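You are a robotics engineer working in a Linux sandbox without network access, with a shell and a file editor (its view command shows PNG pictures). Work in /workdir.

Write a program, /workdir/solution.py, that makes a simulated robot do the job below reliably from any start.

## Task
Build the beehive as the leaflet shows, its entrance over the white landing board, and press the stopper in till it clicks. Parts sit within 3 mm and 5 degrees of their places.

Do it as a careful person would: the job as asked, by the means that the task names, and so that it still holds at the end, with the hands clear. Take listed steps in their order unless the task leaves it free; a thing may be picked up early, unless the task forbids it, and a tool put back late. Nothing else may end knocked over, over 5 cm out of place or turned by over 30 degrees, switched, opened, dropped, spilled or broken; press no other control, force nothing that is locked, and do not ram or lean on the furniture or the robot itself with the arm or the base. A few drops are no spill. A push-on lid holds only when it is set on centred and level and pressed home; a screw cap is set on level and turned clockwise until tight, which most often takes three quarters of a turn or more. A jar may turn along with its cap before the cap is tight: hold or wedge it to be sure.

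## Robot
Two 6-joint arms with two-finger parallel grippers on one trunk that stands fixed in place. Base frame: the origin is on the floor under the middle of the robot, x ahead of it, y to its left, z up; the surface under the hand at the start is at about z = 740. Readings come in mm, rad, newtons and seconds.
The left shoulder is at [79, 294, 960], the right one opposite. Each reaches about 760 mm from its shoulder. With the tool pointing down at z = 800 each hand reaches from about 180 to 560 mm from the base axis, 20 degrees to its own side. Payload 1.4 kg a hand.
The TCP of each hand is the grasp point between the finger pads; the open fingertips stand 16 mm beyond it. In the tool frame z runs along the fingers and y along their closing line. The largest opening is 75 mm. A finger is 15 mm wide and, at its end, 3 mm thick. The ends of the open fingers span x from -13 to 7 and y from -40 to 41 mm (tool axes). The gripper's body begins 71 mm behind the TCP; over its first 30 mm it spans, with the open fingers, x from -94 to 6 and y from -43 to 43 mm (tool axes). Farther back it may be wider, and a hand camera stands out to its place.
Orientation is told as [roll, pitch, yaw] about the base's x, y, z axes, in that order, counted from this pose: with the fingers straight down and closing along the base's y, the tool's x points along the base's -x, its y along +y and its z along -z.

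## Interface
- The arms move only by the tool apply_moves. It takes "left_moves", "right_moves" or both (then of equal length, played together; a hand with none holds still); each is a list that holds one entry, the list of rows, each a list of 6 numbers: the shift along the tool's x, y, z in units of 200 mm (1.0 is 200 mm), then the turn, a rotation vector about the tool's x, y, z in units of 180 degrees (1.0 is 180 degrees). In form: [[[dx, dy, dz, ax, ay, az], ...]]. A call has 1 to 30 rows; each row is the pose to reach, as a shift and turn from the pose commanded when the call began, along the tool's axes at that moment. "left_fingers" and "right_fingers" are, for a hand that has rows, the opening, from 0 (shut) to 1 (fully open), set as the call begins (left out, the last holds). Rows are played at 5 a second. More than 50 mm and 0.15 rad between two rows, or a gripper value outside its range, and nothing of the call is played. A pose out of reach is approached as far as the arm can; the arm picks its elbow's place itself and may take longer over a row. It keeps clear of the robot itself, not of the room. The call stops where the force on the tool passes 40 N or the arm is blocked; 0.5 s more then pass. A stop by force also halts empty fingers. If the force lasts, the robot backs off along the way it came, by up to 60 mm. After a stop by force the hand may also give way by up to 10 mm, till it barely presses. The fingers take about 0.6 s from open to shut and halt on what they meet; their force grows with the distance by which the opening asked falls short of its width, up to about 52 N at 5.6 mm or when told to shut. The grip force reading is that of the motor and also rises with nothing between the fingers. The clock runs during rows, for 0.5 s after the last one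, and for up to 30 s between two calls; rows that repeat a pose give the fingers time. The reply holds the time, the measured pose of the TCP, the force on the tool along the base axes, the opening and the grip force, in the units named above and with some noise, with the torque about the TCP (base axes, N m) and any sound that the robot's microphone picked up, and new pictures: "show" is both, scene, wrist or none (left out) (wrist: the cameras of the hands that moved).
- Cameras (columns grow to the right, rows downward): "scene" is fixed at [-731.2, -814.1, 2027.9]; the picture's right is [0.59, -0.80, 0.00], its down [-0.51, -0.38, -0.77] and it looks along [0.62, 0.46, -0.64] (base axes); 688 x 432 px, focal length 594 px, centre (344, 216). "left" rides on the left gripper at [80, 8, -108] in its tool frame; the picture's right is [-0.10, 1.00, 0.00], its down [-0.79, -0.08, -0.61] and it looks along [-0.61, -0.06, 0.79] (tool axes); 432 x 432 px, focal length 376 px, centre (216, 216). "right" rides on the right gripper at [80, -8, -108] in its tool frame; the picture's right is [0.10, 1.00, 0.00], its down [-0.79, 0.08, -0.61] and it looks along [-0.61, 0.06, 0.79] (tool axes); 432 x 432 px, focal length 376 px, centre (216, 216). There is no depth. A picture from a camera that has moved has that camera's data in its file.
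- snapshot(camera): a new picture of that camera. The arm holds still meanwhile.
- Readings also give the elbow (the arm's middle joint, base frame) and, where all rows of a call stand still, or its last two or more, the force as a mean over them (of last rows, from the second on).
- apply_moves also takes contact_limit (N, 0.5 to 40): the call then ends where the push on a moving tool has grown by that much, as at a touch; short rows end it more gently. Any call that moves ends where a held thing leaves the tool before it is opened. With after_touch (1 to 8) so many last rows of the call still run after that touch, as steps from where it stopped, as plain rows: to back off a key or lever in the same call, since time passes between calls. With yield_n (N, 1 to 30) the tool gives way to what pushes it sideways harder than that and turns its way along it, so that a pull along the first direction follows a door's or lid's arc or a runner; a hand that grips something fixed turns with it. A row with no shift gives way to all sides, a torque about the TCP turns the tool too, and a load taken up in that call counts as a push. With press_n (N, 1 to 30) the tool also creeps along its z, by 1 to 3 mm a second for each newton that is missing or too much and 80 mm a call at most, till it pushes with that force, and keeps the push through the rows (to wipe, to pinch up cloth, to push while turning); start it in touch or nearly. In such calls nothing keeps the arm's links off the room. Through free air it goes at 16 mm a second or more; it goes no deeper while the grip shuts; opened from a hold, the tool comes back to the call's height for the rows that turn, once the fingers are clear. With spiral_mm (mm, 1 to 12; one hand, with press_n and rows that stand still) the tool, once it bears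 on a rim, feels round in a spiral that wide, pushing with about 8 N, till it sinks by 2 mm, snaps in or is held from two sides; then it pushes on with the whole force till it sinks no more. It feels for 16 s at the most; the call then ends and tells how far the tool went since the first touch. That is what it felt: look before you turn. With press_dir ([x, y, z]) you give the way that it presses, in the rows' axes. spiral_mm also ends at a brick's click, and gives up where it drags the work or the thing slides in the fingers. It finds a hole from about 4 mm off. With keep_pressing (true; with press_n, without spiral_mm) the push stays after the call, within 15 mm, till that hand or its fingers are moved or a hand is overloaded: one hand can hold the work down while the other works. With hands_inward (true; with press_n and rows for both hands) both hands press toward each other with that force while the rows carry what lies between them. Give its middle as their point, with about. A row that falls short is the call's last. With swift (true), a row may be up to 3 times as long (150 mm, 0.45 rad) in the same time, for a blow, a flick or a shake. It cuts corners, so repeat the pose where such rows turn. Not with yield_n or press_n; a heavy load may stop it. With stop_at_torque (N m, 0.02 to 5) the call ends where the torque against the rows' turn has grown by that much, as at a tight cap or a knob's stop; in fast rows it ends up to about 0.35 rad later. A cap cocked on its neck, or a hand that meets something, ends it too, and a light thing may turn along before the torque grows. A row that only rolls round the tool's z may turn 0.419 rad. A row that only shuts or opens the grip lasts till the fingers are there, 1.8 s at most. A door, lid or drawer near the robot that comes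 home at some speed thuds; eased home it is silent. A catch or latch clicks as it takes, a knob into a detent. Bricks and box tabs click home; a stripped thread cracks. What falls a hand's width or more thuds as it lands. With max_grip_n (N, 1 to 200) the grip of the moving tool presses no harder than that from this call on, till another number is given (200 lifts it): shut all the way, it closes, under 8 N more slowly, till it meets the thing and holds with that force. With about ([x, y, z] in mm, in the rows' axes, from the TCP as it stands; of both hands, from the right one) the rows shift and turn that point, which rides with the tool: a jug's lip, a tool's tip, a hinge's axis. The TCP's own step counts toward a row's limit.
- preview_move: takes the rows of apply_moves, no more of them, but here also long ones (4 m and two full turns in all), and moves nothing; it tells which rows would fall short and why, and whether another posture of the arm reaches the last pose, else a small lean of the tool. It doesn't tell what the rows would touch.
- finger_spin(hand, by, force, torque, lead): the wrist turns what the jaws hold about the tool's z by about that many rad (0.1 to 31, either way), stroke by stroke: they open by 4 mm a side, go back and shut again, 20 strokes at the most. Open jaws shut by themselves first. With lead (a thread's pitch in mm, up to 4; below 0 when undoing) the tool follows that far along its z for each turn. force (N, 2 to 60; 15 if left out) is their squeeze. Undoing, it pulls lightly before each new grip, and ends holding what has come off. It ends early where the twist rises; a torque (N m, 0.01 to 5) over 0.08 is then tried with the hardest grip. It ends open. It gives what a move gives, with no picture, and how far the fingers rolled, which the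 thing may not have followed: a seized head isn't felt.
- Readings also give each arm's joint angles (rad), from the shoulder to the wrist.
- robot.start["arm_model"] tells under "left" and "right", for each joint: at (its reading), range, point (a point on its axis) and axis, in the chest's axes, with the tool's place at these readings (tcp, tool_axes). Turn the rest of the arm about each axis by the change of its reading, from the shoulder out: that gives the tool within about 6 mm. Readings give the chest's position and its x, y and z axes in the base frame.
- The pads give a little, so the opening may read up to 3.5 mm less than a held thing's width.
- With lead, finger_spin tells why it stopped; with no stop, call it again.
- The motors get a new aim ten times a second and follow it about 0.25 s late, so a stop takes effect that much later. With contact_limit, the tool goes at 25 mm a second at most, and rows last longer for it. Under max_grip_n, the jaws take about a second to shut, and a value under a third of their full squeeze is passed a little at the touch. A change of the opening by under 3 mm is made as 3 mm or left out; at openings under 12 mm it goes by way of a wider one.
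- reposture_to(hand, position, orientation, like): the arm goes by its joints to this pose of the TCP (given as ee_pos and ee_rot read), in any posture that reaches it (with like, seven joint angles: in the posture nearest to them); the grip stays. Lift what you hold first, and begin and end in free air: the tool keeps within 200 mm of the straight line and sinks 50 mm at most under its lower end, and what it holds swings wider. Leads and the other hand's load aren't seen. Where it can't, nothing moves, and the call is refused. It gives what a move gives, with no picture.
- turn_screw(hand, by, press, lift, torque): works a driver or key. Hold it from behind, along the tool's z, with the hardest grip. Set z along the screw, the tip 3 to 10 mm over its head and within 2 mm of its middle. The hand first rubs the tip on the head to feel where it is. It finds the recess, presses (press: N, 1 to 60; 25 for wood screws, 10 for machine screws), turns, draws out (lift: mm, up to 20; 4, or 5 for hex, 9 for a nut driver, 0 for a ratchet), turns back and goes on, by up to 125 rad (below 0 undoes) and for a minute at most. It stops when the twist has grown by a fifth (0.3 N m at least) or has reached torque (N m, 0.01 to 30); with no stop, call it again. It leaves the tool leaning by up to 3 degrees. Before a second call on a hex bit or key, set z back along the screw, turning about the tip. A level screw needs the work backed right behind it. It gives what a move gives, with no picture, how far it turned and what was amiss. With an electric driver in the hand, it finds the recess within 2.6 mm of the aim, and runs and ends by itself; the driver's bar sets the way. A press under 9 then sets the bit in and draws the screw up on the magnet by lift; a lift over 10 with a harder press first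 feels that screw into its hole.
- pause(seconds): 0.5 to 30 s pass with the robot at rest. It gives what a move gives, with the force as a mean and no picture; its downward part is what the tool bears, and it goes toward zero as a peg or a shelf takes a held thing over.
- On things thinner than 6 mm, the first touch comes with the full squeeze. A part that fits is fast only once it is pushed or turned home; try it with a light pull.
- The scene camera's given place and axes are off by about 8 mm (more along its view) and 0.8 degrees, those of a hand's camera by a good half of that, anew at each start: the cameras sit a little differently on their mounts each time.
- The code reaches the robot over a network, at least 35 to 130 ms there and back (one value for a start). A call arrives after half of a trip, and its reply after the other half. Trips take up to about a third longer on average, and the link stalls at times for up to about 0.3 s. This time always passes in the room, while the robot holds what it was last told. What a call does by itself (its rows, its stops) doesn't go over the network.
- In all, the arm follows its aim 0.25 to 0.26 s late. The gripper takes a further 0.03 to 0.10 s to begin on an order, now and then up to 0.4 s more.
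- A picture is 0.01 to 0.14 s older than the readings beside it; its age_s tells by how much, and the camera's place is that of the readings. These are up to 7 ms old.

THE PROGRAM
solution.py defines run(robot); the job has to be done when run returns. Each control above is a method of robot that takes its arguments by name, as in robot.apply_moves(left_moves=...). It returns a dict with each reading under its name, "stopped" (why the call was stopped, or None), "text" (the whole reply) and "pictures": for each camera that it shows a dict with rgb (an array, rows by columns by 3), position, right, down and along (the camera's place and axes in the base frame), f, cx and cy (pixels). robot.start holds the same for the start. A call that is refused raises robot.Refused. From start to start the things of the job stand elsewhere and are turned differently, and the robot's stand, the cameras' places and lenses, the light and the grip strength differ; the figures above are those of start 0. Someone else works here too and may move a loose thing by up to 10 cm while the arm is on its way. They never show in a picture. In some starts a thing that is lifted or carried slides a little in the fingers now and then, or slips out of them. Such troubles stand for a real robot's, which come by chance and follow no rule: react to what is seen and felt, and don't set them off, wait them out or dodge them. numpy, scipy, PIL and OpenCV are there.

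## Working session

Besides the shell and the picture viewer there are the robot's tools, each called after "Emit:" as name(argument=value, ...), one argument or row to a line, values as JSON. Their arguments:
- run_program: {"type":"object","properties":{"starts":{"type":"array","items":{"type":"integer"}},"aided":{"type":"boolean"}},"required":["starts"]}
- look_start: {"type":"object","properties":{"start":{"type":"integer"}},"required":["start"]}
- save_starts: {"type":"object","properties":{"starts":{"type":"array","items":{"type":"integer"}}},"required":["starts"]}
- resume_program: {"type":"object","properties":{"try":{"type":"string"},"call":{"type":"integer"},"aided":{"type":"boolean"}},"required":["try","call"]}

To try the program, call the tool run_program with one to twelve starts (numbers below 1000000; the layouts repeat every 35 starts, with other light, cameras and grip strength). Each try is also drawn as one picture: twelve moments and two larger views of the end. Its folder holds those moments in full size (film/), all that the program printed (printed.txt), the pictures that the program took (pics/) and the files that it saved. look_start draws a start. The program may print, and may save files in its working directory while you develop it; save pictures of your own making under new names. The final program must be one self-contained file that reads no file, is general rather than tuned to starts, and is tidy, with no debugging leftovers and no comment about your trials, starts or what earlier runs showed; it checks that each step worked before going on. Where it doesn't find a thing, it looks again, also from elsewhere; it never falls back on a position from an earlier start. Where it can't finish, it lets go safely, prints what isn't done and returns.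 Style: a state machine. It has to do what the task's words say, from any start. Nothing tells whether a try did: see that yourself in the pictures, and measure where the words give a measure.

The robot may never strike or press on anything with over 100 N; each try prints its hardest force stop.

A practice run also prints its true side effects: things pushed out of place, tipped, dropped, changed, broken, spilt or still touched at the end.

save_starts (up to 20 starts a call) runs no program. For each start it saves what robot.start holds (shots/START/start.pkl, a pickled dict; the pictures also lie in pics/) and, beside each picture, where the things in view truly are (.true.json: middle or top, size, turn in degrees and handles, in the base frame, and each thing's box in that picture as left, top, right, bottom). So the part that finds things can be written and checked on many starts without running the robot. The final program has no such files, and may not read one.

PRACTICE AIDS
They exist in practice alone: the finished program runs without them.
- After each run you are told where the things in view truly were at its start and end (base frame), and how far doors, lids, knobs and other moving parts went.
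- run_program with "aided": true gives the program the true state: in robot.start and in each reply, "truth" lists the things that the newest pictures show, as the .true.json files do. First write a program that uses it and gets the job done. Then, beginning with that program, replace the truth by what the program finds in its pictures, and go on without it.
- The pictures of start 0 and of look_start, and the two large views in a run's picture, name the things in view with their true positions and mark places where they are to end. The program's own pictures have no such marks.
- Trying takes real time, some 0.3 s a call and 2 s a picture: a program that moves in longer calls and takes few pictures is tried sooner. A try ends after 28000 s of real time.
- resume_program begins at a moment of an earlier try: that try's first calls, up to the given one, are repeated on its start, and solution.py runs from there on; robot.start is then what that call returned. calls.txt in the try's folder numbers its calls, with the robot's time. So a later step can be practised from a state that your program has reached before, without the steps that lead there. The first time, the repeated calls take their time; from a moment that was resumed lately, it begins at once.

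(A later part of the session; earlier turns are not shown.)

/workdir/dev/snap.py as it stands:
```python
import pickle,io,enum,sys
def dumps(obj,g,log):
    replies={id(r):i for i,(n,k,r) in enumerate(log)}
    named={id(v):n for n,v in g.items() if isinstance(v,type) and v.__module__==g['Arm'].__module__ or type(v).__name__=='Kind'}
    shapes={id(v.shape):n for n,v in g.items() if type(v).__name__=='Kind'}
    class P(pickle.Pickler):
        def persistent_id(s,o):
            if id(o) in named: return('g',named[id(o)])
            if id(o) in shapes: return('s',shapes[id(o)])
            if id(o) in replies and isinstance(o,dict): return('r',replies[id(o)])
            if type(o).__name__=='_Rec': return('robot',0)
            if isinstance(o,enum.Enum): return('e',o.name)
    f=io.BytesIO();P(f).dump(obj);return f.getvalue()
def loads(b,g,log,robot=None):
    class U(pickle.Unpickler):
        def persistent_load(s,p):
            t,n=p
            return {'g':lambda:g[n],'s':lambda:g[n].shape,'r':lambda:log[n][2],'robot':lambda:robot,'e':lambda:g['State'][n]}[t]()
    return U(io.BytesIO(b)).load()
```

```bash
cd /workdir; cat mk.sh; wc -l dev/src/*.py dev/harness.py; cat dev/src/a_geometry.py dev/src/b_models.py
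```

```text
#!/bin/sh
cd /workdir; cat dev/src/*.py dev/harness.py > solution.py; python3 -c "import ast;ast.parse(open('solution.py').read())" && wc -l solution.py
  179 dev/src/a_geometry.py
  236 dev/src/b_models.py
   96 dev/src/c_belief.py
  171 dev/src/d_arm.py
  213 dev/src/e_vision.py
  297 dev/src/f_scene.py
  170 dev/src/g_planner.py
  335 dev/src/h_task.py
   67 dev/harness.py
 1764 total
"""Builds the beehive of the leaflet with two arms and their hand cameras.

Every part is found by its colour and measured by fitting its edges. One Kalman filter
holds the parts' poses together with the errors of the arms and of the camera mounts.
A state machine fetches the parts in the leaflet's order, lines each one up by sight,
sets it in and checks it. Lengths are in mm, angles in rad, poses are 4 x 4 matrices.
"""
import enum
import itertools
from dataclasses import dataclass

import cv2
import numpy as np
from scipy.linalg import block_diag
from scipy.spatial.transform import Rotation

# ---------------------------------------------------------------- geometry

X, Y, Z = 0, 1, 2
TABLE = 740.0
WORK_AREA = np.array([[130.0, -600.0], [900.0, 820.0]])
inv = np.linalg.inv
norm = np.linalg.norm
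rad = np.radians


def turn(axis, angle):
    """Poses turned about a coordinate axis."""
    i, j = (axis + 1) % 3, (axis + 2) % 3
    pose = np.zeros(np.shape(angle) + (4, 4)) + np.eye(4)
    pose[..., i, i] = pose[..., j, j] = np.cos(angle)
    pose[..., j, i] = np.sin(angle)
    pose[..., i, j] = -np.sin(angle)
    return pose


def shift(vector):
    """Poses shifted by vectors."""
    pose = np.zeros(np.shape(vector)[:-1] + (4, 4)) + np.eye(4)
    pose[..., :3, 3] = vector
    return pose


def lift(height):
    return shift([0, 0, height])


def as_pose(step):
    """The pose of a shift and a rotation vector."""
    pose = shift(step[:3])
    pose[:3, :3] = Rotation.from_rotvec(step[3:]).as_matrix()
    return pose


def as_step(pose):
    """The shift and rotation vector of poses."""
    return np.concatenate([pose[..., :3, 3], Rotation.from_matrix(pose[..., :3, :3]).as_rotvec()], -1)


def carry(pose, points):
    """Points moved by poses."""
    return points @ np.swapaxes(pose[..., :3, :3], -1, -2) + pose[..., None, :3, 3]


def adjoint(pose):
    """Takes small steps in a pose's own axes to steps in the base frame."""
    axes, place = pose[:3, :3], pose[:3, 3]
    return np.block([[axes, np.cross(place, axes.T).T], [np.zeros((3, 3)), axes]])


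def unit(vectors):
    return vectors / (norm(vectors, axis=-1, keepdims=True) + 1e-12)


def heading(pose):
    return np.arctan2(pose[1, 0], pose[0, 0])


def lean(pose):
    return np.arccos(np.clip(pose[2, 2], -1, 1))


def in_work_area(points):
    return np.all((points[..., :2] > WORK_AREA[0]) & (points[..., :2] < WORK_AREA[1]), axis=-1)


def cuboid(low, high):
    return np.array(list(itertools.product(*zip(low, high))), float)


# ---------------------------------------------------------------- kinematics

DOWN = turn(Y, np.pi)
JOINT_AXES = (Z, Y, Y, Y, X, Z)
LINKS = np.array([[20, 0, 0], [0, 0, 264], [245, 0, 60], [0, 0, -74], [0, 0, 0], [-44, 0, -166.3]])
LINK_MASSES = ((1, 1.5, (0, 0, 132)), (2, 1.0, (125, 0, 55)), (3, 0.45, (0, 0, -55)),
               (4, 0.4, (0, 0, 0)), (5, 0.7, (-5, 0, -80)))
UPPER_ARM, FOREARM = norm(LINKS[1]), norm(LINKS[2])
ELBOW_STRAIGHT = np.arctan2(60, 245) - np.pi / 2
JOINT_LOW = np.array([-2.0, -1.2, -1.12, -3.1, -1.53, -2.05])
JOINT_HIGH = np.array([2.0, 2.05, 1.48, -0.04, 1.53, 2.05])


def tool_pose(place, bearing, tilt):
    """The tool with its fingers tilted from straight down toward a bearing."""
    return shift(place) @ turn(Z, bearing) @ turn(Y, -tilt) @ DOWN


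def chain(root, joints):
    """The frames of the six joints and, last, of the tool."""
    pose, frames = root, []
    for j, axis in enumerate(JOINT_AXES):
        frames.append(pose @ turn(axis, joints[..., j]))
        pose = frames[-1] @ shift(LINKS[j])
    return frames + [pose @ DOWN]


def joint_twists(frames):
    """How each joint moves the tool, as steps in the base frame."""
    axes = np.array([frame[:3, axis] for frame, axis in zip(frames, JOINT_AXES)])
    points = np.array([frame[:3, 3] for frame in frames[:6]])
    return np.c_[np.cross(points, axes), axes].T


def gravity_torques(joints, masses):
    """The joints' torques from masses, each given by its frame in the chain, its kg and its centre."""
    frames = chain(np.eye(4), joints)
    torques = np.zeros(joints.shape)
    for link, mass, centre in masses:
        place = frames[link] @ np.r_[centre, 1]
        for j in range(1, min(link + 1, 6)):
            lever, axis = place - frames[j][..., 3], frames[j][..., JOINT_AXES[j]]
            torques[..., j] += 9.81e-3 * mass * (lever[..., X] * axis[..., Y] - lever[..., Y] * axis[..., X])
    return torques


def to_polar(joints):
    """Joint angles as swing, the wrist's radius and height, pitch, yaw and roll."""
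    polar = np.array(joints, float)
    upper, fore = joints[..., 1], joints[..., 1] + joints[..., 2] - ELBOW_STRAIGHT
    polar[..., 1] = UPPER_ARM * np.sin(upper) + FOREARM * np.sin(fore)
    polar[..., 2] = UPPER_ARM * np.cos(upper) + FOREARM * np.cos(fore)
    polar[..., 3] = joints[..., 1:4].sum(-1)
    return polar


def from_polar(polar):
    """The reverse of to_polar; out of reach, the arm comes out straight."""
    joints = np.array(polar, float)
    span = np.hypot(polar[..., 1], polar[..., 2])
    bend = np.arccos(np.clip((span ** 2 - UPPER_ARM ** 2 - FOREARM ** 2) / (2 * UPPER_ARM * FOREARM), -1, 1))
    joints[..., 1] = (np.arctan2(polar[..., 1], polar[..., 2])
                      - np.arctan2(FOREARM * np.sin(bend), UPPER_ARM + FOREARM * np.cos(bend)))
    joints[..., 2] = bend + ELBOW_STRAIGHT
    joints[..., 3] = polar[..., 3] - joints[..., 1] - joints[..., 2]
    return joints


def solve_joints(root, tool):
    """The joint angles that put the tool at these poses."""
    flange = inv(root) @ tool @ DOWN @ shift(-LINKS[5])
    wrist = flange[..., :3, 3]
    swing = np.arctan2(wrist[..., Y], wrist[..., X])
    rest = turn(Z, -swing) @ flange
    pitch = np.arctan2(rest[..., 0, 2], rest[..., 2, 2])
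    return from_polar(np.stack([
        swing,
        np.hypot(wrist[..., X], wrist[..., Y]) - LINKS[0, X] - LINKS[3, Z] * np.sin(pitch),
        wrist[..., Z] - LINKS[3, Z] * np.cos(pitch),
        pitch,
        np.arcsin(np.clip(-rest[..., 1, 2], -1, 1)),
        np.arctan2(rest[..., 1, 0], rest[..., 1, 1])], -1))


def joint_margin(joints):
    """How far the joints are from their nearest limit."""
    return np.minimum(joints - JOINT_LOW, JOINT_HIGH - joints).min(-1)


# ---------------------------------------------------------------- shapes

AXES = np.eye(3)


class Shape:
    """The solids of a thing and points along its edges, in its own frame."""

    def __init__(self):
        self.boxes, self.rods, self.hulls, self.trim = np.zeros((0, 2, 3)), [], [], []
        self.points, self.tangents, self.edges = np.zeros((0, 3)), np.zeros((0, 3)), np.zeros(0, int)

    def edge(self, points, tangents):
        self.edges = np.r_[self.edges, np.full(len(points), len(self.points))]
        self.tangents = np.vstack([self.tangents, np.broadcast_to(tangents, points.shape)])
        self.points = np.vstack([self.points, points])
        return self

    def wires(self, low, high):
        for a, b in itertools.combinations(cuboid(low, high), 2):
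            if np.count_nonzero(b - a) == 1:
                count = int(1.9 * norm(b - a) ** 0.5) - 2
                self.edge(np.linspace(a, b, max(count, 1) + 2)[1:-1], unit(b - a))
        return self

    def ring(self, centre, radius, axis=Z):
        angle = np.linspace(0, 2 * np.pi, 4 * int(3 + radius / 3), endpoint=False)[:, None]
        u, v = AXES[(axis + 1) % 3], AXES[(axis + 2) % 3]
        points = centre + radius * (np.cos(angle) * u + np.sin(angle) * v)
        for arc in np.split(np.c_[points, np.cos(angle) * v - np.sin(angle) * u], 4):
            self.edge(arc[:, :3], arc[:, 3:])
        return self

    def solid(self, low, high, painted=True):
        self.boxes = np.vstack([self.boxes, [[low, high]]])
        (self.hulls if painted else self.trim).append(cuboid(low, high))
        return self

    def box(self, low, high, painted=True):
        return self.solid(low, high, painted).wires(low, high)

    def rod(self, foot, radius, length, axis=Z, painted=True):
        foot = np.array(foot, float)
        self.rods.append((foot, radius, length, axis))
        rim = Shape().ring(foot, radius, axis).points
        (self.hulls if painted else self.trim).append(np.vstack([rim, rim + length * AXES[axis]]))
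        return self

    def bounds(self):
        return np.array([self.points.min(0), self.points.max(0)])

    def radius(self):
        return norm(self.points, axis=1).max()

    def solids(self):
        return self.hulls + self.trim

    def outline(self, eye):
        """Edge points, their directions and edge numbers, with the flanks of round solids."""
        points, tangents, edges = [self.points], [self.tangents], [self.edges]
        for foot, radius, length, axis in self.rods:
            toward = (eye - foot) * (1 - AXES[axis])
            cosine = min(radius / (norm(toward) + 1e-9), 1)
            along = np.linspace(0, length, int(length / 4) + 4)[1:-1, None] * AXES[axis]
            for side in (-1, 1):
                out = cosine * unit(toward) + side * np.sqrt(1 - cosine ** 2) * np.cross(AXES[axis], unit(toward))
                edges.append(np.full(len(along), sum(map(len, points))))
                points.append(foot + radius * out + along)
                tangents.append(np.tile(AXES[axis], (len(along), 1)))
        return np.vstack(points), np.vstack(tangents), np.concatenate(edges)

    def hides(self, eye, points, inset):
        """Which points the solids, shrunk by an inset, hide from the eye."""
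        rays = points - eye + 1e-7
        near, far = ((self.boxes[:, k, None] + sign * inset - eye) / rays for k, sign in ((0, 1), (1, -1)))
        spans = list(zip(np.minimum(near, far).max(2), np.maximum(near, far).min(2)))
        for foot, radius, length, axis in self.rods:
            start, flat = (eye - foot) * (1 - AXES[axis]), rays * (1 - AXES[axis])
            a, b = (flat ** 2).sum(1), flat @ start
            root = np.sqrt(np.maximum(b * b - a * (start @ start - (radius - inset) ** 2), 0))
            ends = (foot[axis] + np.array([[inset], [length - inset]]) - eye[axis]) / rays[:, axis]
            spans.append((np.maximum((-b - root) / a, ends.min(0)), np.minimum((root - b) / a, ends.max(0))))
        return np.any([(enter < leave) & (enter < 1) & (leave > 0) for enter, leave in spans], axis=0)

    def distance(self, points):
        """From points to the nearest solid; below zero inside one."""
        gaps = [np.maximum(low - points, points - high) for low, high in self.boxes]
        for foot, radius, length, axis in self.rods:
            along = (points - foot)[:, axis]
            gaps.append(np.c_[norm((points - foot) * (1 - AXES[axis]), axis=1) - radius,
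                              np.maximum(-along, along - length)])
        return np.min([norm(np.maximum(gap, 0), axis=1) + np.minimum(gap.max(1), 0) for gap in gaps], axis=0)


def pegged(shape, height):
    for corner in (-60, 60):
        shape.rod((corner, corner, height), 4, 8, painted=False)
    return shape


def hive_box(height):
    outer, inner, foot, top = 69.85, 50.15, 0.3, height - 0.35
    shape = Shape().wires((-outer, -outer, foot), (outer, outer, top)).wires((-inner, -inner, foot), (inner, inner, top))
    for near, far in ((-outer, -inner), (inner, outer)):
        shape.solid((near, -outer, foot), (far, outer, top)).solid((-outer, near, foot), (outer, far, top))
    return pegged(shape, top)


def peg_spots(height):
    return [np.array([(c, c, height + 3), (c * 0.7, c, height), (c, c * 0.7, height)]) for c in (-60, 60)]


def hole_spots(y):
    return [np.array([(0, y, 25), (-14, y, 33), (14, y, 33)])]


# ---------------------------------------------------------------- the kit

@dataclass(eq=False)
class Kind:
    """A kind of thing. Its frame has z up from its underside and the hive's front toward -y."""
    name: str
    colour: str
    shape: Shape
    turns: int = 1          # equal positions in one turn about z; 0 if it is round
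    spots: tuple = ()       # marks that tell its quarter turns apart: a point and two beside it
    holds: tuple = ()       # where to take it: the fingertips' place, their bearing, a penalty
    width: float = 0.0      # its width there
    depth: float = 0.0      # how far it travels into its seat
    entry: tuple = (0, 0, -1)
    mass: float = 0.01      # kg

    def spins(self):
        return turn(Z, np.linspace(0, 2 * np.pi, self.turns or 24, endpoint=False))


def both_ways(place, bearing, penalty=0.0):
    return [(place, bearing, penalty), (place, bearing + np.pi, penalty)]


FLOOR = Kind("hive floor", "dark",
             pegged(Shape().box((-83.8, -83.8, 0.3), (83.8, 83.8, 27.7)), 27.7)
             .box((-30.1, -114.3, 16), (30.1, -83.8, 25.8), False),
             spots=peg_spots(28) + [np.array([(0, -102, 25), (-55, -108, 25), (55, -108, 25)])])
NEST = Kind("yellow nest box", "yellow",
            hive_box(50).box((-50.15, -49.9, 34.2), (-43.2, 49.9, 41.2), False)
            .box((43.2, -49.9, 34.2), (50.15, 49.9, 41.2), False)
            .ring((0, -69.85, 24.5), 7.5, Y).ring((0, -50.15, 24.5), 7.5, Y),
            spots=peg_spots(50) + hole_spots(-70) + hole_spots(-50), width=20, depth=9, mass=0.29,
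            holds=both_ways((0, 60, 24), 0) + both_ways((0, -60, 24), 0, 0.3))
BROOD = Kind("green brood box", "green", hive_box(50), turns=2, spots=peg_spots(50), width=20, depth=9, mass=0.29,
             holds=both_ways((0, 60, 24), 0) + both_ways((60, 0, 24), np.pi / 2))
HONEY = Kind("blue honey box", "blue",
             hive_box(36).box((-50.15, -37.9, 0.4), (50.15, 37.9, 5.3), False)
             .rod((-24, 0, 5.3), 18.8, 6.5, painted=False).ring((-24, 0, 11.8), 18.8).ring((-24, 0, 11.8), 14.85)
             .rod((24, 0, 5.3), 18.8, 6.5, painted=False).ring((24, 0, 11.8), 18.8).ring((24, 0, 11.8), 14.85),
             turns=2, spots=peg_spots(36), width=20, depth=9, mass=0.23,
             holds=both_ways((0, 60, 10), 0) + both_ways((60, 0, 15), np.pi / 2, 0.3))
ROOF = Kind("red hive roof", "red",
            Shape().box((-75.8, -75.8, 0.4), (75.8, 75.8, 17.9)).ring((0, 0, 17.8), 8.3)
            .box((-54.85, -59.5, 17.9), (-37.5, 59.5, 35.5)).box((37.5, -59.5, 17.9), (54.85, 59.5, 35.5)),
            turns=2, width=18, depth=9, mass=0.27, holds=both_ways((46, 0, 20), np.pi / 2))
DIVIDER = Kind("brood divider", "pale",
               Shape().box((-48.7, -48.7, 0.3), (48.7, 48.7, 6)).box((-6.75, -31.4, 6), (6.75, 31.4, 23.7))
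               .ring((-26, 0, 6), 13.9).ring((26, 0, 6), 13.9),
               turns=2, width=14, depth=8, mass=0.04, holds=[((0, 0, 8.5), np.pi / 2, 0)])
SPOUT = Kind("entrance spout", "brown",
             Shape().box((-12.8, -19.7, 0.4), (12.8, -0.3, 25.5)).ring((0, -19.7, 13), 4, Y)
             .rod((0, -0.3, 13), 6.9, 17.9, Y).ring((0, 17.6, 13), 6.8, Y),
             width=26, depth=18, entry=(0, 1, 0),
             holds=both_ways((0, -11, 5), np.pi / 2) + [((0, -16, 10), np.pi / 2, 0.4)])
CUP = Kind("feeder cup", "orange",
           Shape().rod((0, 0, 0.3), 13.95, 26.4).ring((0, 0, 0.3), 13.9).ring((0, 0, 26.7), 14).ring((0, 0, 26.7), 11),
           turns=0, width=28, depth=6.5, holds=[((0, 0, 9.5), 0, 0)])
STOPPER = Kind("vent stopper", "pale",
               Shape().rod((0, 0, 11.1), 13, 14.8).rod((0, 0, 0.1), 7.6, 11)
               .ring((0, 0, 25.9), 12.9).ring((0, 0, 11.1), 12.9).ring((0, 0, 0.1), 6.8),
               turns=0, width=26, depth=11, holds=[((0, 0, 13.5), 0, 0)])
HOLDER = Kind("stopper holder", "dark", Shape().box((-24, -24, 0), (24, 24, 16)).ring((0, 0, 16), 9.2), turns=4)
JAR = Kind("honey jar", "orange",
           Shape().rod((0, 0, 4), 29.5, 86).ring((0, 0, 4), 28).ring((0, 0, 80), 30).ring((0, 0, 90), 30), turns=0)
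LEAFLET = Kind("leaflet", "white", Shape().box((-210, 0, 0), (210, 20, 297)))
LEAFLET_LEAN = rad(27)

# The leaflet's order: each part, the part that takes it, and its seat in that part's frame.
ASSEMBLY = ((NEST, FLOOR, (0, 0, 28)), (SPOUT, NEST, (0, -70, 11.7)), (DIVIDER, NEST, (0, 0, 41.5)),
            (BROOD, NEST, (0, 0, 50)), (HONEY, BROOD, (0, 0, 50)), (CUP, HONEY, (-24, 0, 5.4)),
            (CUP, HONEY, (24, 0, 5.4)), (ROOF, HONEY, (0, 0, 36)), (STOPPER, ROOF, (0, 0, 7)))

# The robot's own base plate and trunk.
TRUNK = Shape().box((-50, -440, 770), (163, 440, 845)).box((-60, -60, 770), (60, 60, 1500))

# Cuts through a finger: height along the tool, front, back, thickness.
FINGER = ((16, -5, 7, 2), (-10, -27, 7, 6.3), (-32, -50, 7, 15.5), (-52, -92, 7, 23), (-61, -94, 7, 23))
FINGERTIP = np.array([5.0, 2.2, 14.4])


def finger_solids(opening, side):
    cuts = [np.array([(x, side * (opening / 2 + y), z) for x in (front, back) for y in (0, thick)])
            for z, front, back, thick in FINGER]
    return [np.vstack(pair) for pair in zip(cuts, cuts[1:])]


def hand_solids(opening):
    """Convex pieces of the gripper in the tool frame: fingers, then carriers and rail."""
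    half = max(opening / 2 + 23, 36)
    return (finger_solids(opening, -1) + finger_solids(opening, 1)
            + [cuboid((-94, -half, -71), (7, half, -61)), cuboid((-94, -43, -101), (7, 43, -71))])




# Balls round the gripper's motor, the camera and its stick: centre in the tool frame, radius.
HAND_BALLS = np.array([(-44, 0, -112, 36), (-44, 0, -145, 36), (82, 0, -112, 27), (45, 0, -128, 17), (10, 0, -130, 20)])


def arm_spheres(frames):
    """Centres and radii of balls that cover an arm from its shoulder to the back of its hand."""
    places = [frame[..., None, :3, 3] for frame in frames]
    balls = [(places[1] + np.linspace(0, 1, 6)[:, None] * (places[2] - places[1]), 48),
             (carry(frames[2], np.linspace((55, 0, 60), LINKS[2], 5)), 42), (places[4], 42)]
    return (np.concatenate([centres for centres, _ in balls] + [carry(frames[6], HAND_BALLS[:, :3])], -2),
            np.concatenate([np.full(centres.shape[-2], radius) for centres, radius in balls] + [HAND_BALLS[:, 3]]))


def hand_points(opening):
    """Points over the gripper in the tool frame, with the room to keep round each."""
    cuts, points = np.array(FINGER[::-1], float), []
    for z in (16, 10, 3, -4, -12, -21, -32, -46, -61):
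        front, back, thick = (np.interp(z, cuts[:, 0], cuts[:, k]) for k in (1, 2, 3))
        points += [(x, side * (opening / 2 + y), z, 1 + max(-z, 0) / 12)
                   for x in np.linspace(front, back, 2 + int((back - front) / 20))
                   for y in (0, thick) for side in (-1, 1)]
    half = max(opening / 2 + 23, 43)
    points += [(x, y, z, 7) for x in np.linspace(-94, 7, 5) for y in np.linspace(-half, half, 5) for z in (-71, -98)]
    return np.array(points)
```

```bash
cd /workdir; cat dev/src/c_belief.py dev/src/d_arm.py
```

```text
# ---------------------------------------------------------------- estimation

WORLD = None


class Belief:
    """A Kalman filter over bodies that hang on one another and on the arms."""

    def __init__(self):
        self.cov = np.zeros((0, 0))
        self.members = []

    def enrol(self, member, spread):
        first = len(self.cov)
        self.cov = block_diag(self.cov, np.diag(np.square(spread)))
        self.members.append(member)
        return slice(first, len(self.cov))

    def relative(self, frame, body):
        """How errors of the state show in a body's pose as seen from another."""
        twists = np.zeros((6, len(self.cov)))
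        for member, sign in ((body, 1), (frame, -1)):
            while member is not None:
                twists[:, member.slot] += sign * member.twists()
                member = member.parent
        return adjoint(inv(body.pose)) @ twists

    def doubt(self, frame, body):
        slope = self.relative(frame, body)
        return slope @ self.cov @ slope.T

    def absorb(self, frame, body, seen, info, pull):
        """Take in a body's pose as seen from a frame, with the normal equations of its fit."""
        total = np.zeros(len(self.cov))
        for _ in range(3):
            slope = self.relative(frame, body)
            gap = as_step(inv(body.pose) @ (seen if frame is WORLD else frame.pose @ seen))
            gain = self.cov @ slope.T @ inv(np.eye(6) + info @ slope @ self.cov @ slope.T)
            step = gain @ (info @ (gap + slope @ total) + pull) - total
            for member in self.members:
                member.nudge(step[member.slot])
            total += step
        self.cov -= gain @ info @ slope @ self.cov
        self.cov = (self.cov + self.cov.T) / 2

    def rehang(self, body, parent):
        """Let a body ride on another parent, keeping what is known of it."""
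        change = np.eye(len(self.cov))
        change[body.slot] = self.relative(parent, body)
        self.cov = change @ self.cov @ change.T
        body.local = body.pose if parent is None else inv(parent.pose) @ body.pose
        body.parent = parent

    def reframe(self, body, offset):
        """Move a body's frame by an exact offset."""
        change = np.eye(len(self.cov))
        change[body.slot, body.slot] = adjoint(inv(offset))
        self.cov = change @ self.cov @ change.T
        body.local = body.local @ offset

    def loosen(self, body, spread, axes=None):
        """Add doubt to a body's pose, along the axes of a pose or those of the base."""
        turned = np.kron(np.eye(2), body.pose[:3, :3].T @ (np.eye(3) if axes is None else axes[:3, :3]))
        self.cov[body.slot, body.slot] += turned @ np.diag(np.square(spread)) @ turned.T

    def restart(self, body, pose, spread, parent=None):
        """Forget what was known of a body and put it at a pose."""
        self.cov[body.slot] = self.cov[:, body.slot] = 0
        body.parent, body.local = parent, pose if parent is None else inv(parent.pose) @ pose
        self.loosen(body, spread, None if parent is None else parent.pose)

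    def fade(self, states, kept, spread):
        """Let some states partly forget their value."""
        self.cov[states] *= kept
        self.cov[:, states] *= kept
        self.cov[states, states] += (1 - kept ** 2) * np.diag(np.square(spread))


class Body:
    """A rigid thing whose pose is estimated relative to a parent."""

    def __init__(self, belief, parent, local, spread):
        self.parent, self.local = parent, local
        self.slot = belief.enrol(self, spread)

    @property
    def pose(self):
        return self.local if self.parent is None else self.parent.pose @ self.local

    def twists(self):
        return adjoint(self.pose)

    def nudge(self, step):
        self.local = self.local @ as_pose(step)


# ---------------------------------------------------------------- arms

FULL_OPENING = 75.0
STAND_SAG, STAND_SPREAD = -0.008, [20, 4, 6, 0.006, 0.006, 0]
OFFSET_SPREAD = [0.008, 0.006, 0.008, 0.05, 0.028, 0.035]
FLEX, FLEX_SPREAD = [0, 0.0005, 0.0035, 0.018, 0.04, 0], [0, 0.0008, 0.0015, 0.005, 0.03, 0]
PLAY_SPREAD = [0.0015, 0.0012, 0.001, 0.001, 0.001, 0.002]
DRIFT_SPREAD = [0.0012, 0.001, 0.0015, 0.0025, 0.0025, 0.0025]
STIFFNESS = np.array([80, 80, 80, 10, 10, 10]) * 1e3
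FRICTION = np.array([0.005, 0.004, 0.011, 0.010, 0.009, 0.008])
FRICTION_PER_LOAD = np.array([0, 0.001, 0, 0, 0, 0])
SLACK = np.array([0, -0.003, -0.003, -0.001, 0, 0])
SWAY = np.array([1, 1, -1, 1, 1, -1])
ROW_SHIFT, ROW_TURN, MOST_ROWS = 44.0, 0.135, 28


def camera_pose(shot):
    pose = shift(shot["position"])
    pose[:3, :3] = Rotation.from_matrix(np.c_[shot["right"], shot["down"], shot["along"]]).as_matrix()
    return pose


class Arm:
    """One arm: where it truly is, and how to move its soft, sticking joints exactly."""

    def __init__(self, robot, side, belief):
        self.robot, self.side, self.belief = robot, side, belief
        self.hand = 1 if side == "left" else -1
        self.root = shift([60, 300 * self.hand, 960])
        self.parent = Body(belief, None, self.root @ turn(Y, STAND_SAG), STAND_SPREAD)
        self.errors = np.outer([0, 1, 0, 0], FLEX)
        self.slot = belief.enrol(self, OFFSET_SPREAD + FLEX_SPREAD + PLAY_SPREAD + DRIFT_SPREAD)
        self.motors = None
        self.sense = np.zeros(6)
        self.slack = SLACK.copy()
        self.load = None
        self.read(robot.start)
        self.aim = self.motors.copy()
        self.command = chain(self.root, self.aim)[-1]
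        mount = inv(self.command) @ camera_pose(robot.start["pictures"][side])
        self.camera = Body(belief, self, mount, [4, 4, 4.5, 0.007, 0.007, 0.007])
        belief.absorb(WORLD, self, self.command, np.diag([1 / 9, 1 / 36, 1 / 9, 0, 0, 0]), np.zeros(6))

    def read(self, reply):
        """Take the joint angles from a reply, sharpened by its reading of the tool's pose."""
        angle, flip = reply[self.side + "_joint angles"], -self.hand
        motors = np.array([flip * angle[0], angle[1], angle[3] - np.pi / 2, angle[4] - np.pi / 2,
                           -flip * (angle[5] - np.pi / 2), -flip * angle[6]])
        tool = shift(reply[self.side + "_ee_pos"])
        tool[:3, :3] = Rotation.from_euler("xyz", reply[self.side + "_ee_rot"]).as_matrix() @ DOWN[:3, :3]
        frames = chain(self.root, motors)
        weight = np.array([0.006] * 3 + [1.0] * 3)
        slope = weight[:, None] * adjoint(inv(frames[-1])) @ joint_twists(frames)
        motors += np.linalg.solve(slope.T @ slope + np.eye(6), slope.T @ (weight * as_step(inv(frames[-1]) @ tool)))
        self.reply, self.opening = reply, max(reply[self.side + "_grip_width"], 0.0)
        self.arrive(motors)

    def arrive(self, motors):
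        if self.motors is not None:
            kept = np.exp(-0.03 - norm(motors - self.motors) / 0.8)
            self.errors[3] *= kept
            self.belief.fade(slice(self.slot.stop - 6, self.slot.stop), kept, DRIFT_SPREAD)
        self.motors = motors
        self.causes = np.array([np.ones(6), self.torques(motors), self.sense, np.ones(6)])
        self.nudge(np.zeros(24))

    def nudge(self, step):
        self.errors += step.reshape(4, 6)
        self.joints = self.motors + (self.errors * self.causes).sum(0)
        self.frames = chain(self.parent.pose, self.joints)
        self.pose = self.frames[-1]

    def twists(self):
        return (joint_twists(self.frames)[:, None] * self.causes).reshape(6, 24)

    def to_motors(self, joints):
        """The readings at which the joints truly have these angles."""
        offset, flex, play, drift = self.errors
        return joints - offset - flex * self.torques(joints) - play * self.sense - drift

    def solve(self, tool):
        return solve_joints(self.parent.pose, tool)

    def margin(self, joints):
        return np.minimum(joint_margin(joints), joint_margin(joints - self.errors[0]))

    def payload(self):
        if self.load is None:
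            return ()
        return ((6, self.load.kind.mass, carry(self.load.local, self.load.shape.bounds()).mean(0)),)

    def torques(self, joints):
        return gravity_torques(joints, LINK_MASSES + self.payload())

    def friction(self, motors):
        return FRICTION + FRICTION_PER_LOAD * np.abs(self.torques(motors))

    def lead(self, motors):
        """How far the aims have to lie off for the soft joints to rest at these angles."""
        return self.slack - 1e3 * gravity_torques(motors, self.payload()) / STIFFNESS

    def effort(self, aims):
        """The steps between aims, as shares of the longest row."""
        poses = chain(self.root, aims)[-1]
        steps = as_step(inv(poses[:-1]) @ poses[1:])
        return np.maximum(norm(steps[:, :3], axis=1) / ROW_SHIFT, norm(steps[:, 3:], axis=1) / ROW_TURN)

    def play(self, aims, opening=None, show=False, **options):
        """Send joint aims, one row each. Tells whether they were played to the end."""
        corners = np.vstack([self.aim, aims])
        pieces = np.ceil(self.effort(corners) - 0.07).clip(1).astype(int)
        poses = chain(self.root, np.vstack([np.linspace(a, b, count + 1)[1:]
                                            for a, b, count in zip(corners, corners[1:], pieces)]))[-1]
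        if opening is not None:
            options[self.side + "_fingers"] = float(np.clip(opening / FULL_OPENING, 0, 1))
        while len(poses):
            rows = as_step(inv(self.command) @ poses[:MOST_ROWS]) / np.repeat([200, np.pi], 3)
            count = int(np.argmax(np.r_[norm(rows[:, 3:], axis=1) > 0.8, True]))
            self.command, poses = poses[count - 1], poses[count:]
            options[self.side + "_moves"] = [rows[:count].tolist()]
            self.read(self.robot.apply_moves(show="wrist" if show and not len(poses) else "none", **options))
            if self.reply["stopped"] or "out of reach" in self.reply["text"]:
                self.resume()
                return False
        self.aim = aims[-1]
        return True

    def resume(self):
        """After a call that was cut short, the command lies about where the arm stands."""
        self.aim, self.sense, self.slack = self.motors.copy(), np.zeros(6), SLACK.copy()
        self.command = chain(self.root, self.aim)[-1]

    def follow(self, path, pace=1.0, **options):
        """Move along a close-spaced path of true joint angles, leading each joint by its friction."""
        motors = self.to_motors(np.asarray(path))
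        senses = []
        for step in np.diff(motors, axis=0, prepend=[self.motors]):
            self.sense = np.clip(self.sense + step / 0.003, -1, 1)
            senses.append(self.sense)
        aims = np.vstack([self.aim, motors + self.lead(motors) + self.friction(motors) * senses])
        clock = np.r_[0, np.cumsum(self.effort(aims) / pace + 1e-6)]
        speed = np.minimum(np.arange(1, int(clock[-1]) + 3) / 2, 1)
        speed = np.minimum(speed, speed[::-1])
        times = np.cumsum(speed) / speed.sum() * clock[-1]
        return self.play(np.array([np.interp(times, clock, aim) for aim in aims.T]).T, **options)

    def sway(self, path, strengths, pushes=np.zeros(3), **options):
        """Follow a short path, pushing with given forces, each joint rocked so that none sticks."""
        motors = self.to_motors(np.asarray(path))
        twists = joint_twists(self.frames)
        motors = motors + pushes @ (twists[:3] + np.cross(twists[3:].T, self.pose[:3, 3]).T) / STIFFNESS
        rocking = np.outer(np.asarray(strengths) * (-1) ** np.arange(len(strengths)), SWAY) * self.friction(motors)
        self.sense = np.zeros(6)
        return self.play(motors + self.lead(motors) + rocking, **options)

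    def settle(self, joints, **options):
        """Come to rest exactly at true joint angles close by."""
        done = self.sway([joints] * 9, [2.0, 2.0, 1.7, 1.5, 1.3, 1.1, 0.9, 0.6, 0], **options)
        if done:
            miss = np.clip(self.to_motors(joints) - self.motors, -0.025, 0.025)
            self.slack += 0.8 * miss - 0.55 * np.clip(miss, -0.6 * FRICTION, 0.6 * FRICTION)
        return done

    def rest(self):
        """Aim where the arm stands, so that a stop of the other arm leaves its command as it is."""
        self.play([self.motors])

    def set_fingers(self, opening, **options):
        return self.play([self.aim] * 5, opening=opening, **options)
```

```bash
cd /workdir; cat dev/src/e_vision.py
```

```text
# ---------------------------------------------------------------- vision

# Colours against the table's: middle and spread of the logarithms of red / green,
# green / blue and brightness.
COLOURS = {
    "yellow": ((0.08, 0.65, 0.1), (0.2, 0.3, 0.9)),
    "green": ((-0.62, 0.17, -0.5), (0.28, 0.25, 1.2)),
    "blue": ((-0.55, -0.72, -0.4), (0.3, 0.3, 1.2)),
    "red": ((0.87, -0.13, -0.3), (0.28, 0.22, 1.0)),
    "orange": ((0.4, 0.66, -0.4), (0.22, 0.34, 0.9)),
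    "brown": ((0.3, 0.05, -0.7), (0.15, 0.2, 0.8)),
    "dark": ((0.15, -0.08, -1.1), (0.13, 0.19, 0.8)),
    "pale": ((0.11, 0.14, -0.1), (0.095, 0.11, 0.55)),
    "white": ((-0.18, -0.32, 0.2), (0.16, 0.17, 0.45)),
}


def log_colour(rgb):
    red, green, blue = np.moveaxis(np.log(rgb + 8.0), -1, 0)
    return np.stack([red - green, green - blue, np.maximum(np.maximum(red, green), blue)], -1)


def contrast(change):
    """The size of relative changes in red, green and blue; those of hue count double."""
    grey = change.mean(-1, keepdims=True)
    return np.sqrt(grey[..., 0] ** 2 + 4 * ((change - grey) ** 2).sum(-1))


@dataclass
class Sighting:
    """A shape fitted to a picture: its pose before the camera, and the fit's normal equations."""
    pose: np.ndarray
    quality: float = 0.0
    count: int = 0
    info: np.ndarray = None
    pull: np.ndarray = None


class Picture:
    """A hand camera's picture, and the fitting of shapes to it. Poses are in the camera's frame."""

    def __init__(self, shot):
        self.rgb = cv2.GaussianBlur(shot["rgb"].astype(np.float32), (0, 0), 0.7)
        self.focal, self.centre = shot["f"], np.array([shot["cx"], shot["cy"]]) - 0.5
        self.size = np.array(self.rgb.shape[1::-1])
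        self.blocked = np.zeros(self.rgb.shape[:2], bool)
        self.tint = log_colour(cv2.GaussianBlur(self.rgb, (0, 0), 0.8))
        self.grain = None

    def paint(self, colour, table):
        """How well each pixel agrees with a colour, from 0 to 1."""
        middle, spread = COLOURS[colour]
        tint = self.tint - table
        if colour == "pale":
            bare = np.float32((norm(tint[..., :2], axis=-1) < 0.15) & ~self.blocked)[..., None]
            near = cv2.blur(np.dstack([tint * bare, bare]), (121, 121))
            tint = cv2.GaussianBlur(np.float32(tint - near[..., :3] / (near[..., 3:] + 0.1)), (0, 0), 2)
        return np.float32(np.exp(-0.7 * (((tint - middle) / spread) ** 2).sum(-1) ** 2))

    def stands_out(self, spot, pose):
        """Evidence, for or against, that the first of three points differs from the other two."""
        pixels = self.project(carry(pose, spot))
        centre, *beside = np.log(self.sample(self.rgb, pixels[None])[0] + 12)
        size = abs(np.linalg.det(pixels[1:] - pixels[0])) / 2
        return np.clip(contrast(centre - beside).min() - 0.27, -0.2, 0.2) * 5 * np.clip(size / 120 - 0.2, 0, 1)

    def project(self, points):
        return points[..., :2] / np.maximum(points[..., 2:], 1) * self.focal + self.centre

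    def rays(self, pixels):
        return np.concatenate([(pixels - self.centre) / self.focal, np.ones(pixels.shape[:-1] + (1,))], -1)

    def sample(self, image, pixels):
        return cv2.remap(image, pixels.astype(np.float32), None, cv2.INTER_LINEAR, borderMode=cv2.BORDER_REPLICATE)

    def silhouette(self, solids, pose, corner=(0, 0), size=None):
        """How much of each pixel convex solids cover."""
        cover = np.zeros(tuple(self.size if size is None else size)[::-1], np.uint8)
        for solid in solids:
            points = carry(pose, solid)
            if points[:, Z].min() > 5:
                pixels = np.clip(self.project(points) - corner, -4000, 4000)
                cv2.fillConvexPoly(cover, cv2.convexHull(np.int32(pixels * 16)), 255, cv2.LINE_8, 4)
        return cover.astype(np.float32) / 255

    def block(self, solids, pose, border):
        disc = cv2.getStructuringElement(cv2.MORPH_ELLIPSE, (2 * border + 1,) * 2)
        self.blocked |= cv2.dilate(self.silhouette(solids, pose), disc) > 0

    def shows(self, points, others):
        """Which points lie in the picture with nothing known in front of them."""
        pixels = self.project(points)
        shown = (points[:, Z] > 15) & (pixels > 3).all(1) & (pixels < self.size - 4).all(1)
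        shown[shown] = ~self.blocked[tuple(np.int32(pixels[shown] + 0.5).T[::-1])]
        for shape, pose in others:
            if shown.any():
                back = inv(pose)
                shown[shown] = ~shape.hides(back[:3, 3], carry(back, points[shown]), -0.4)
        return shown

    def outline(self, shape, pose, others=None):
        """A shape's edge points that face the camera; with others, only those in plain view."""
        eye = inv(pose)[:3, 3]
        points, tangents, edges = shape.outline(eye)
        keep = ~shape.hides(eye, points, 0.25)
        if others is not None:
            keep[keep] = self.shows(carry(pose, points[keep]), others)
        points, pixels = points[keep], self.project(carry(pose, points[keep]))
        along = unit(self.project(carry(pose, points + 0.1 * tangents[keep])) - pixels)
        return points, pixels, along, edges[keep]

    def find_edges(self, pixels, along, blur):
        """For each expected edge point, the likeliest edge across from it and how strong that is."""
        across = along[:, ::-1] * [-1, 1]
        offsets = np.arange(-np.ceil(2.5 * blur) - 1.5, np.ceil(2.5 * blur) + 1.6, 0.5)
        scan = pixels[:, None] + offsets[:, None] * across[:, None]
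        profile = np.mean([self.sample(self.rgb, scan + k * along[:, None]) for k in (-1.5, 0, 1.5)], axis=0) + 12
        rise, level, offsets = profile[:, 4:] - profile[:, :-4], (profile[:, 4:] + profile[:, :-4]) / 2, offsets[2:-2]
        strength = contrast(rise / level)
        inner, rows = strength[:, 1:-1], np.arange(len(pixels))
        merit = ((inner >= strength[:, :-2]) & (inner > strength[:, 2:])) * inner / (inner + 0.15)
        merit *= np.exp(-0.5 * (offsets[1:-1] / blur) ** 2)
        best = merit.argmax(1) + 1
        weight = np.clip((strength[rows, best] - 0.03) / 0.15, 0, 1) * (merit.max(1) > 0)
        hue = rise[rows, best] / level[rows, best]
        slope = (rise * ((4 * hue - 11 / 3 * hue.mean(1, keepdims=True)) / level[rows, best])[:, None]).sum(2)
        for _ in range(2):
            best = np.clip(best + np.argmax([slope[rows, best + k] for k in (-1, 0, 1)], 0) - 1, 1, len(offsets) - 2)
        a, b, c = (slope[rows, best + k] for k in (-1, 0, 1))
        offset = offsets[best] + 0.5 * np.clip(0.5 * (a - c) / np.minimum(a - 2 * b + c, -1e-9), -1, 1)
        return pixels + offset[:, None] * across, across, weight

    def slopes(self, pose, points, across):
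        """How points move across the picture as their pose changes."""
        seen = carry(pose, points)
        slope = np.c_[across, -(across * seen[:, :2]).sum(1) / seen[:, Z]] * self.focal / seen[:, Z:] @ pose[:3, :3]
        return np.c_[slope, np.cross(points, slope)]

    def fit(self, shape, pose, doubt, others=(), widest=8):
        """Draw a shape onto the picture's edges, starting from a pose with the given covariance."""
        start, prior = inv(pose), inv(doubt)
        for blur in [b for b in (8, 6, 4, 3, 2, 1.5, 1.2) if b <= widest]:
            points, pixels, along, edges = self.outline(shape, pose, others)
            if len(points) < 10:
                return Sighting(pose)
            found, across, strength = self.find_edges(pixels, along, blur)
            for _ in range(3):
                miss = ((found - self.project(carry(pose, points))) * across).sum(1)
                slope, noise = self.slopes(pose, points, across), max(blur / 2, 0.7)
                weight = strength / (1 + (miss / noise) ** 2) ** 2
                bias = 0.2 ** 2 + (0.25 * self.focal / carry(pose, points)[:, Z]) ** 2
                weight /= 0.5 * noise ** 2 + bias * np.bincount(edges, weight)[edges]
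                info, pull = slope.T @ (weight[:, None] * slope), slope.T @ (weight * miss)
                step = np.linalg.solve(info + prior, pull - prior @ as_step(start @ pose))
                pose = pose @ as_pose(step)
        quality = (strength * np.exp(-0.5 * miss ** 2 / (0.5 + 1.5 * bias))).mean()
        return Sighting(pose, quality, len(points), info, pull - info @ step)

    def match(self, shape, pose, reach, paint=None):
        """The shift in the picture that best lays a shape on like edges and on its paint."""
        if self.grain is None:
            dx, dy = (cv2.Sobel(np.log(self.rgb + 12), -1, k, 1 - k) / 4 for k in (1, 0))
            field = np.stack([contrast(dx) ** 2 - contrast(dy) ** 2,
                              (contrast(dx + dy) ** 2 - contrast(dx - dy) ** 2) / 2], -1)
            self.grain = field / (norm(field, axis=-1, keepdims=True) + 0.1 ** 2) * ~self.blocked[..., None]
            self.grain = cv2.GaussianBlur(self.grain, (0, 0), 1.5)
        _, pixels, along, _ = self.outline(shape, pose)
        inside = (pixels > -reach).all(1) & (pixels < self.size + reach).all(1)
        if inside.sum() < 10:
            return np.zeros(2), -1.0
        pixels, along = np.int32(np.round(pixels[inside])), along[inside]
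        corner, size = pixels.min(0), np.ptp(pixels, axis=0) + 1
        stencil = np.zeros((size[1], size[0], 3), np.float32)
        stencil[tuple((pixels - corner).T[::-1])] = np.c_[
            along[:, Y] ** 2 - along[:, X] ** 2, -2 * along[:, X] * along[:, Y], np.zeros(len(along))] / len(along)
        layers = np.dstack([self.grain, np.zeros_like(self.blocked) if paint is None else 2 * paint - 1])
        layers = np.float32(layers * ~self.blocked[..., None])
        if paint is not None:
            cover = self.silhouette(shape.hulls, pose, corner, size)
            stencil[..., 2] = 0.5 * cover / (cover.sum() + 1)
        window = cv2.warpAffine(layers, np.c_[np.eye(2), reach - corner], tuple(map(int, size + 2 * reach)))
        _, score, _, best = cv2.minMaxLoc(cv2.matchTemplate(window, stencil, cv2.TM_CCORR))
        return np.array(best) - reach, score

    def shifted(self, pose, point, doubt, change):
        """The likeliest pose in which a point lies so many pixels aside and, if given, so much deeper."""
        def seen(step):
            place = carry(pose @ as_pose(step), point[None])[0]
            return np.r_[self.project(place), place[Z]][:len(change)]

        step = np.zeros(6)
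        wanted = seen(step) + change
        for _ in range(2):
            slope = np.array([seen(step + 1e-4 * axis) - seen(step) for axis in np.eye(6)]).T / 1e-4
            step = doubt @ slope.T @ np.linalg.solve(slope @ doubt @ slope.T + 0.1 * np.eye(len(change)),
                                                     wanted - seen(step) + slope @ step)
        return pose @ as_pose(step)


def find_fingertips(pictures, count):
    """The tips of the dark fingers, from pictures with the same opening and differing backgrounds."""
    light = np.max([picture.rgb.max(2) for picture in pictures], axis=0)
    _, labels = cv2.connectedComponents(cv2.morphologyEx(np.uint8(light < 105), cv2.MORPH_OPEN, np.ones((3, 3))))
    hand = np.isin(labels, labels[-120:]) & (labels > 0)
    hand[-1] = True
    tips = []
    for columns in np.array_split(np.arange(hand.shape[1]), count):
        rows, at = np.nonzero(hand[:, columns])
        top = rows < rows.min() + 5
        tips.append([columns[at[top]].mean(), rows.min() - 0.5])
    return np.array(tips)
```

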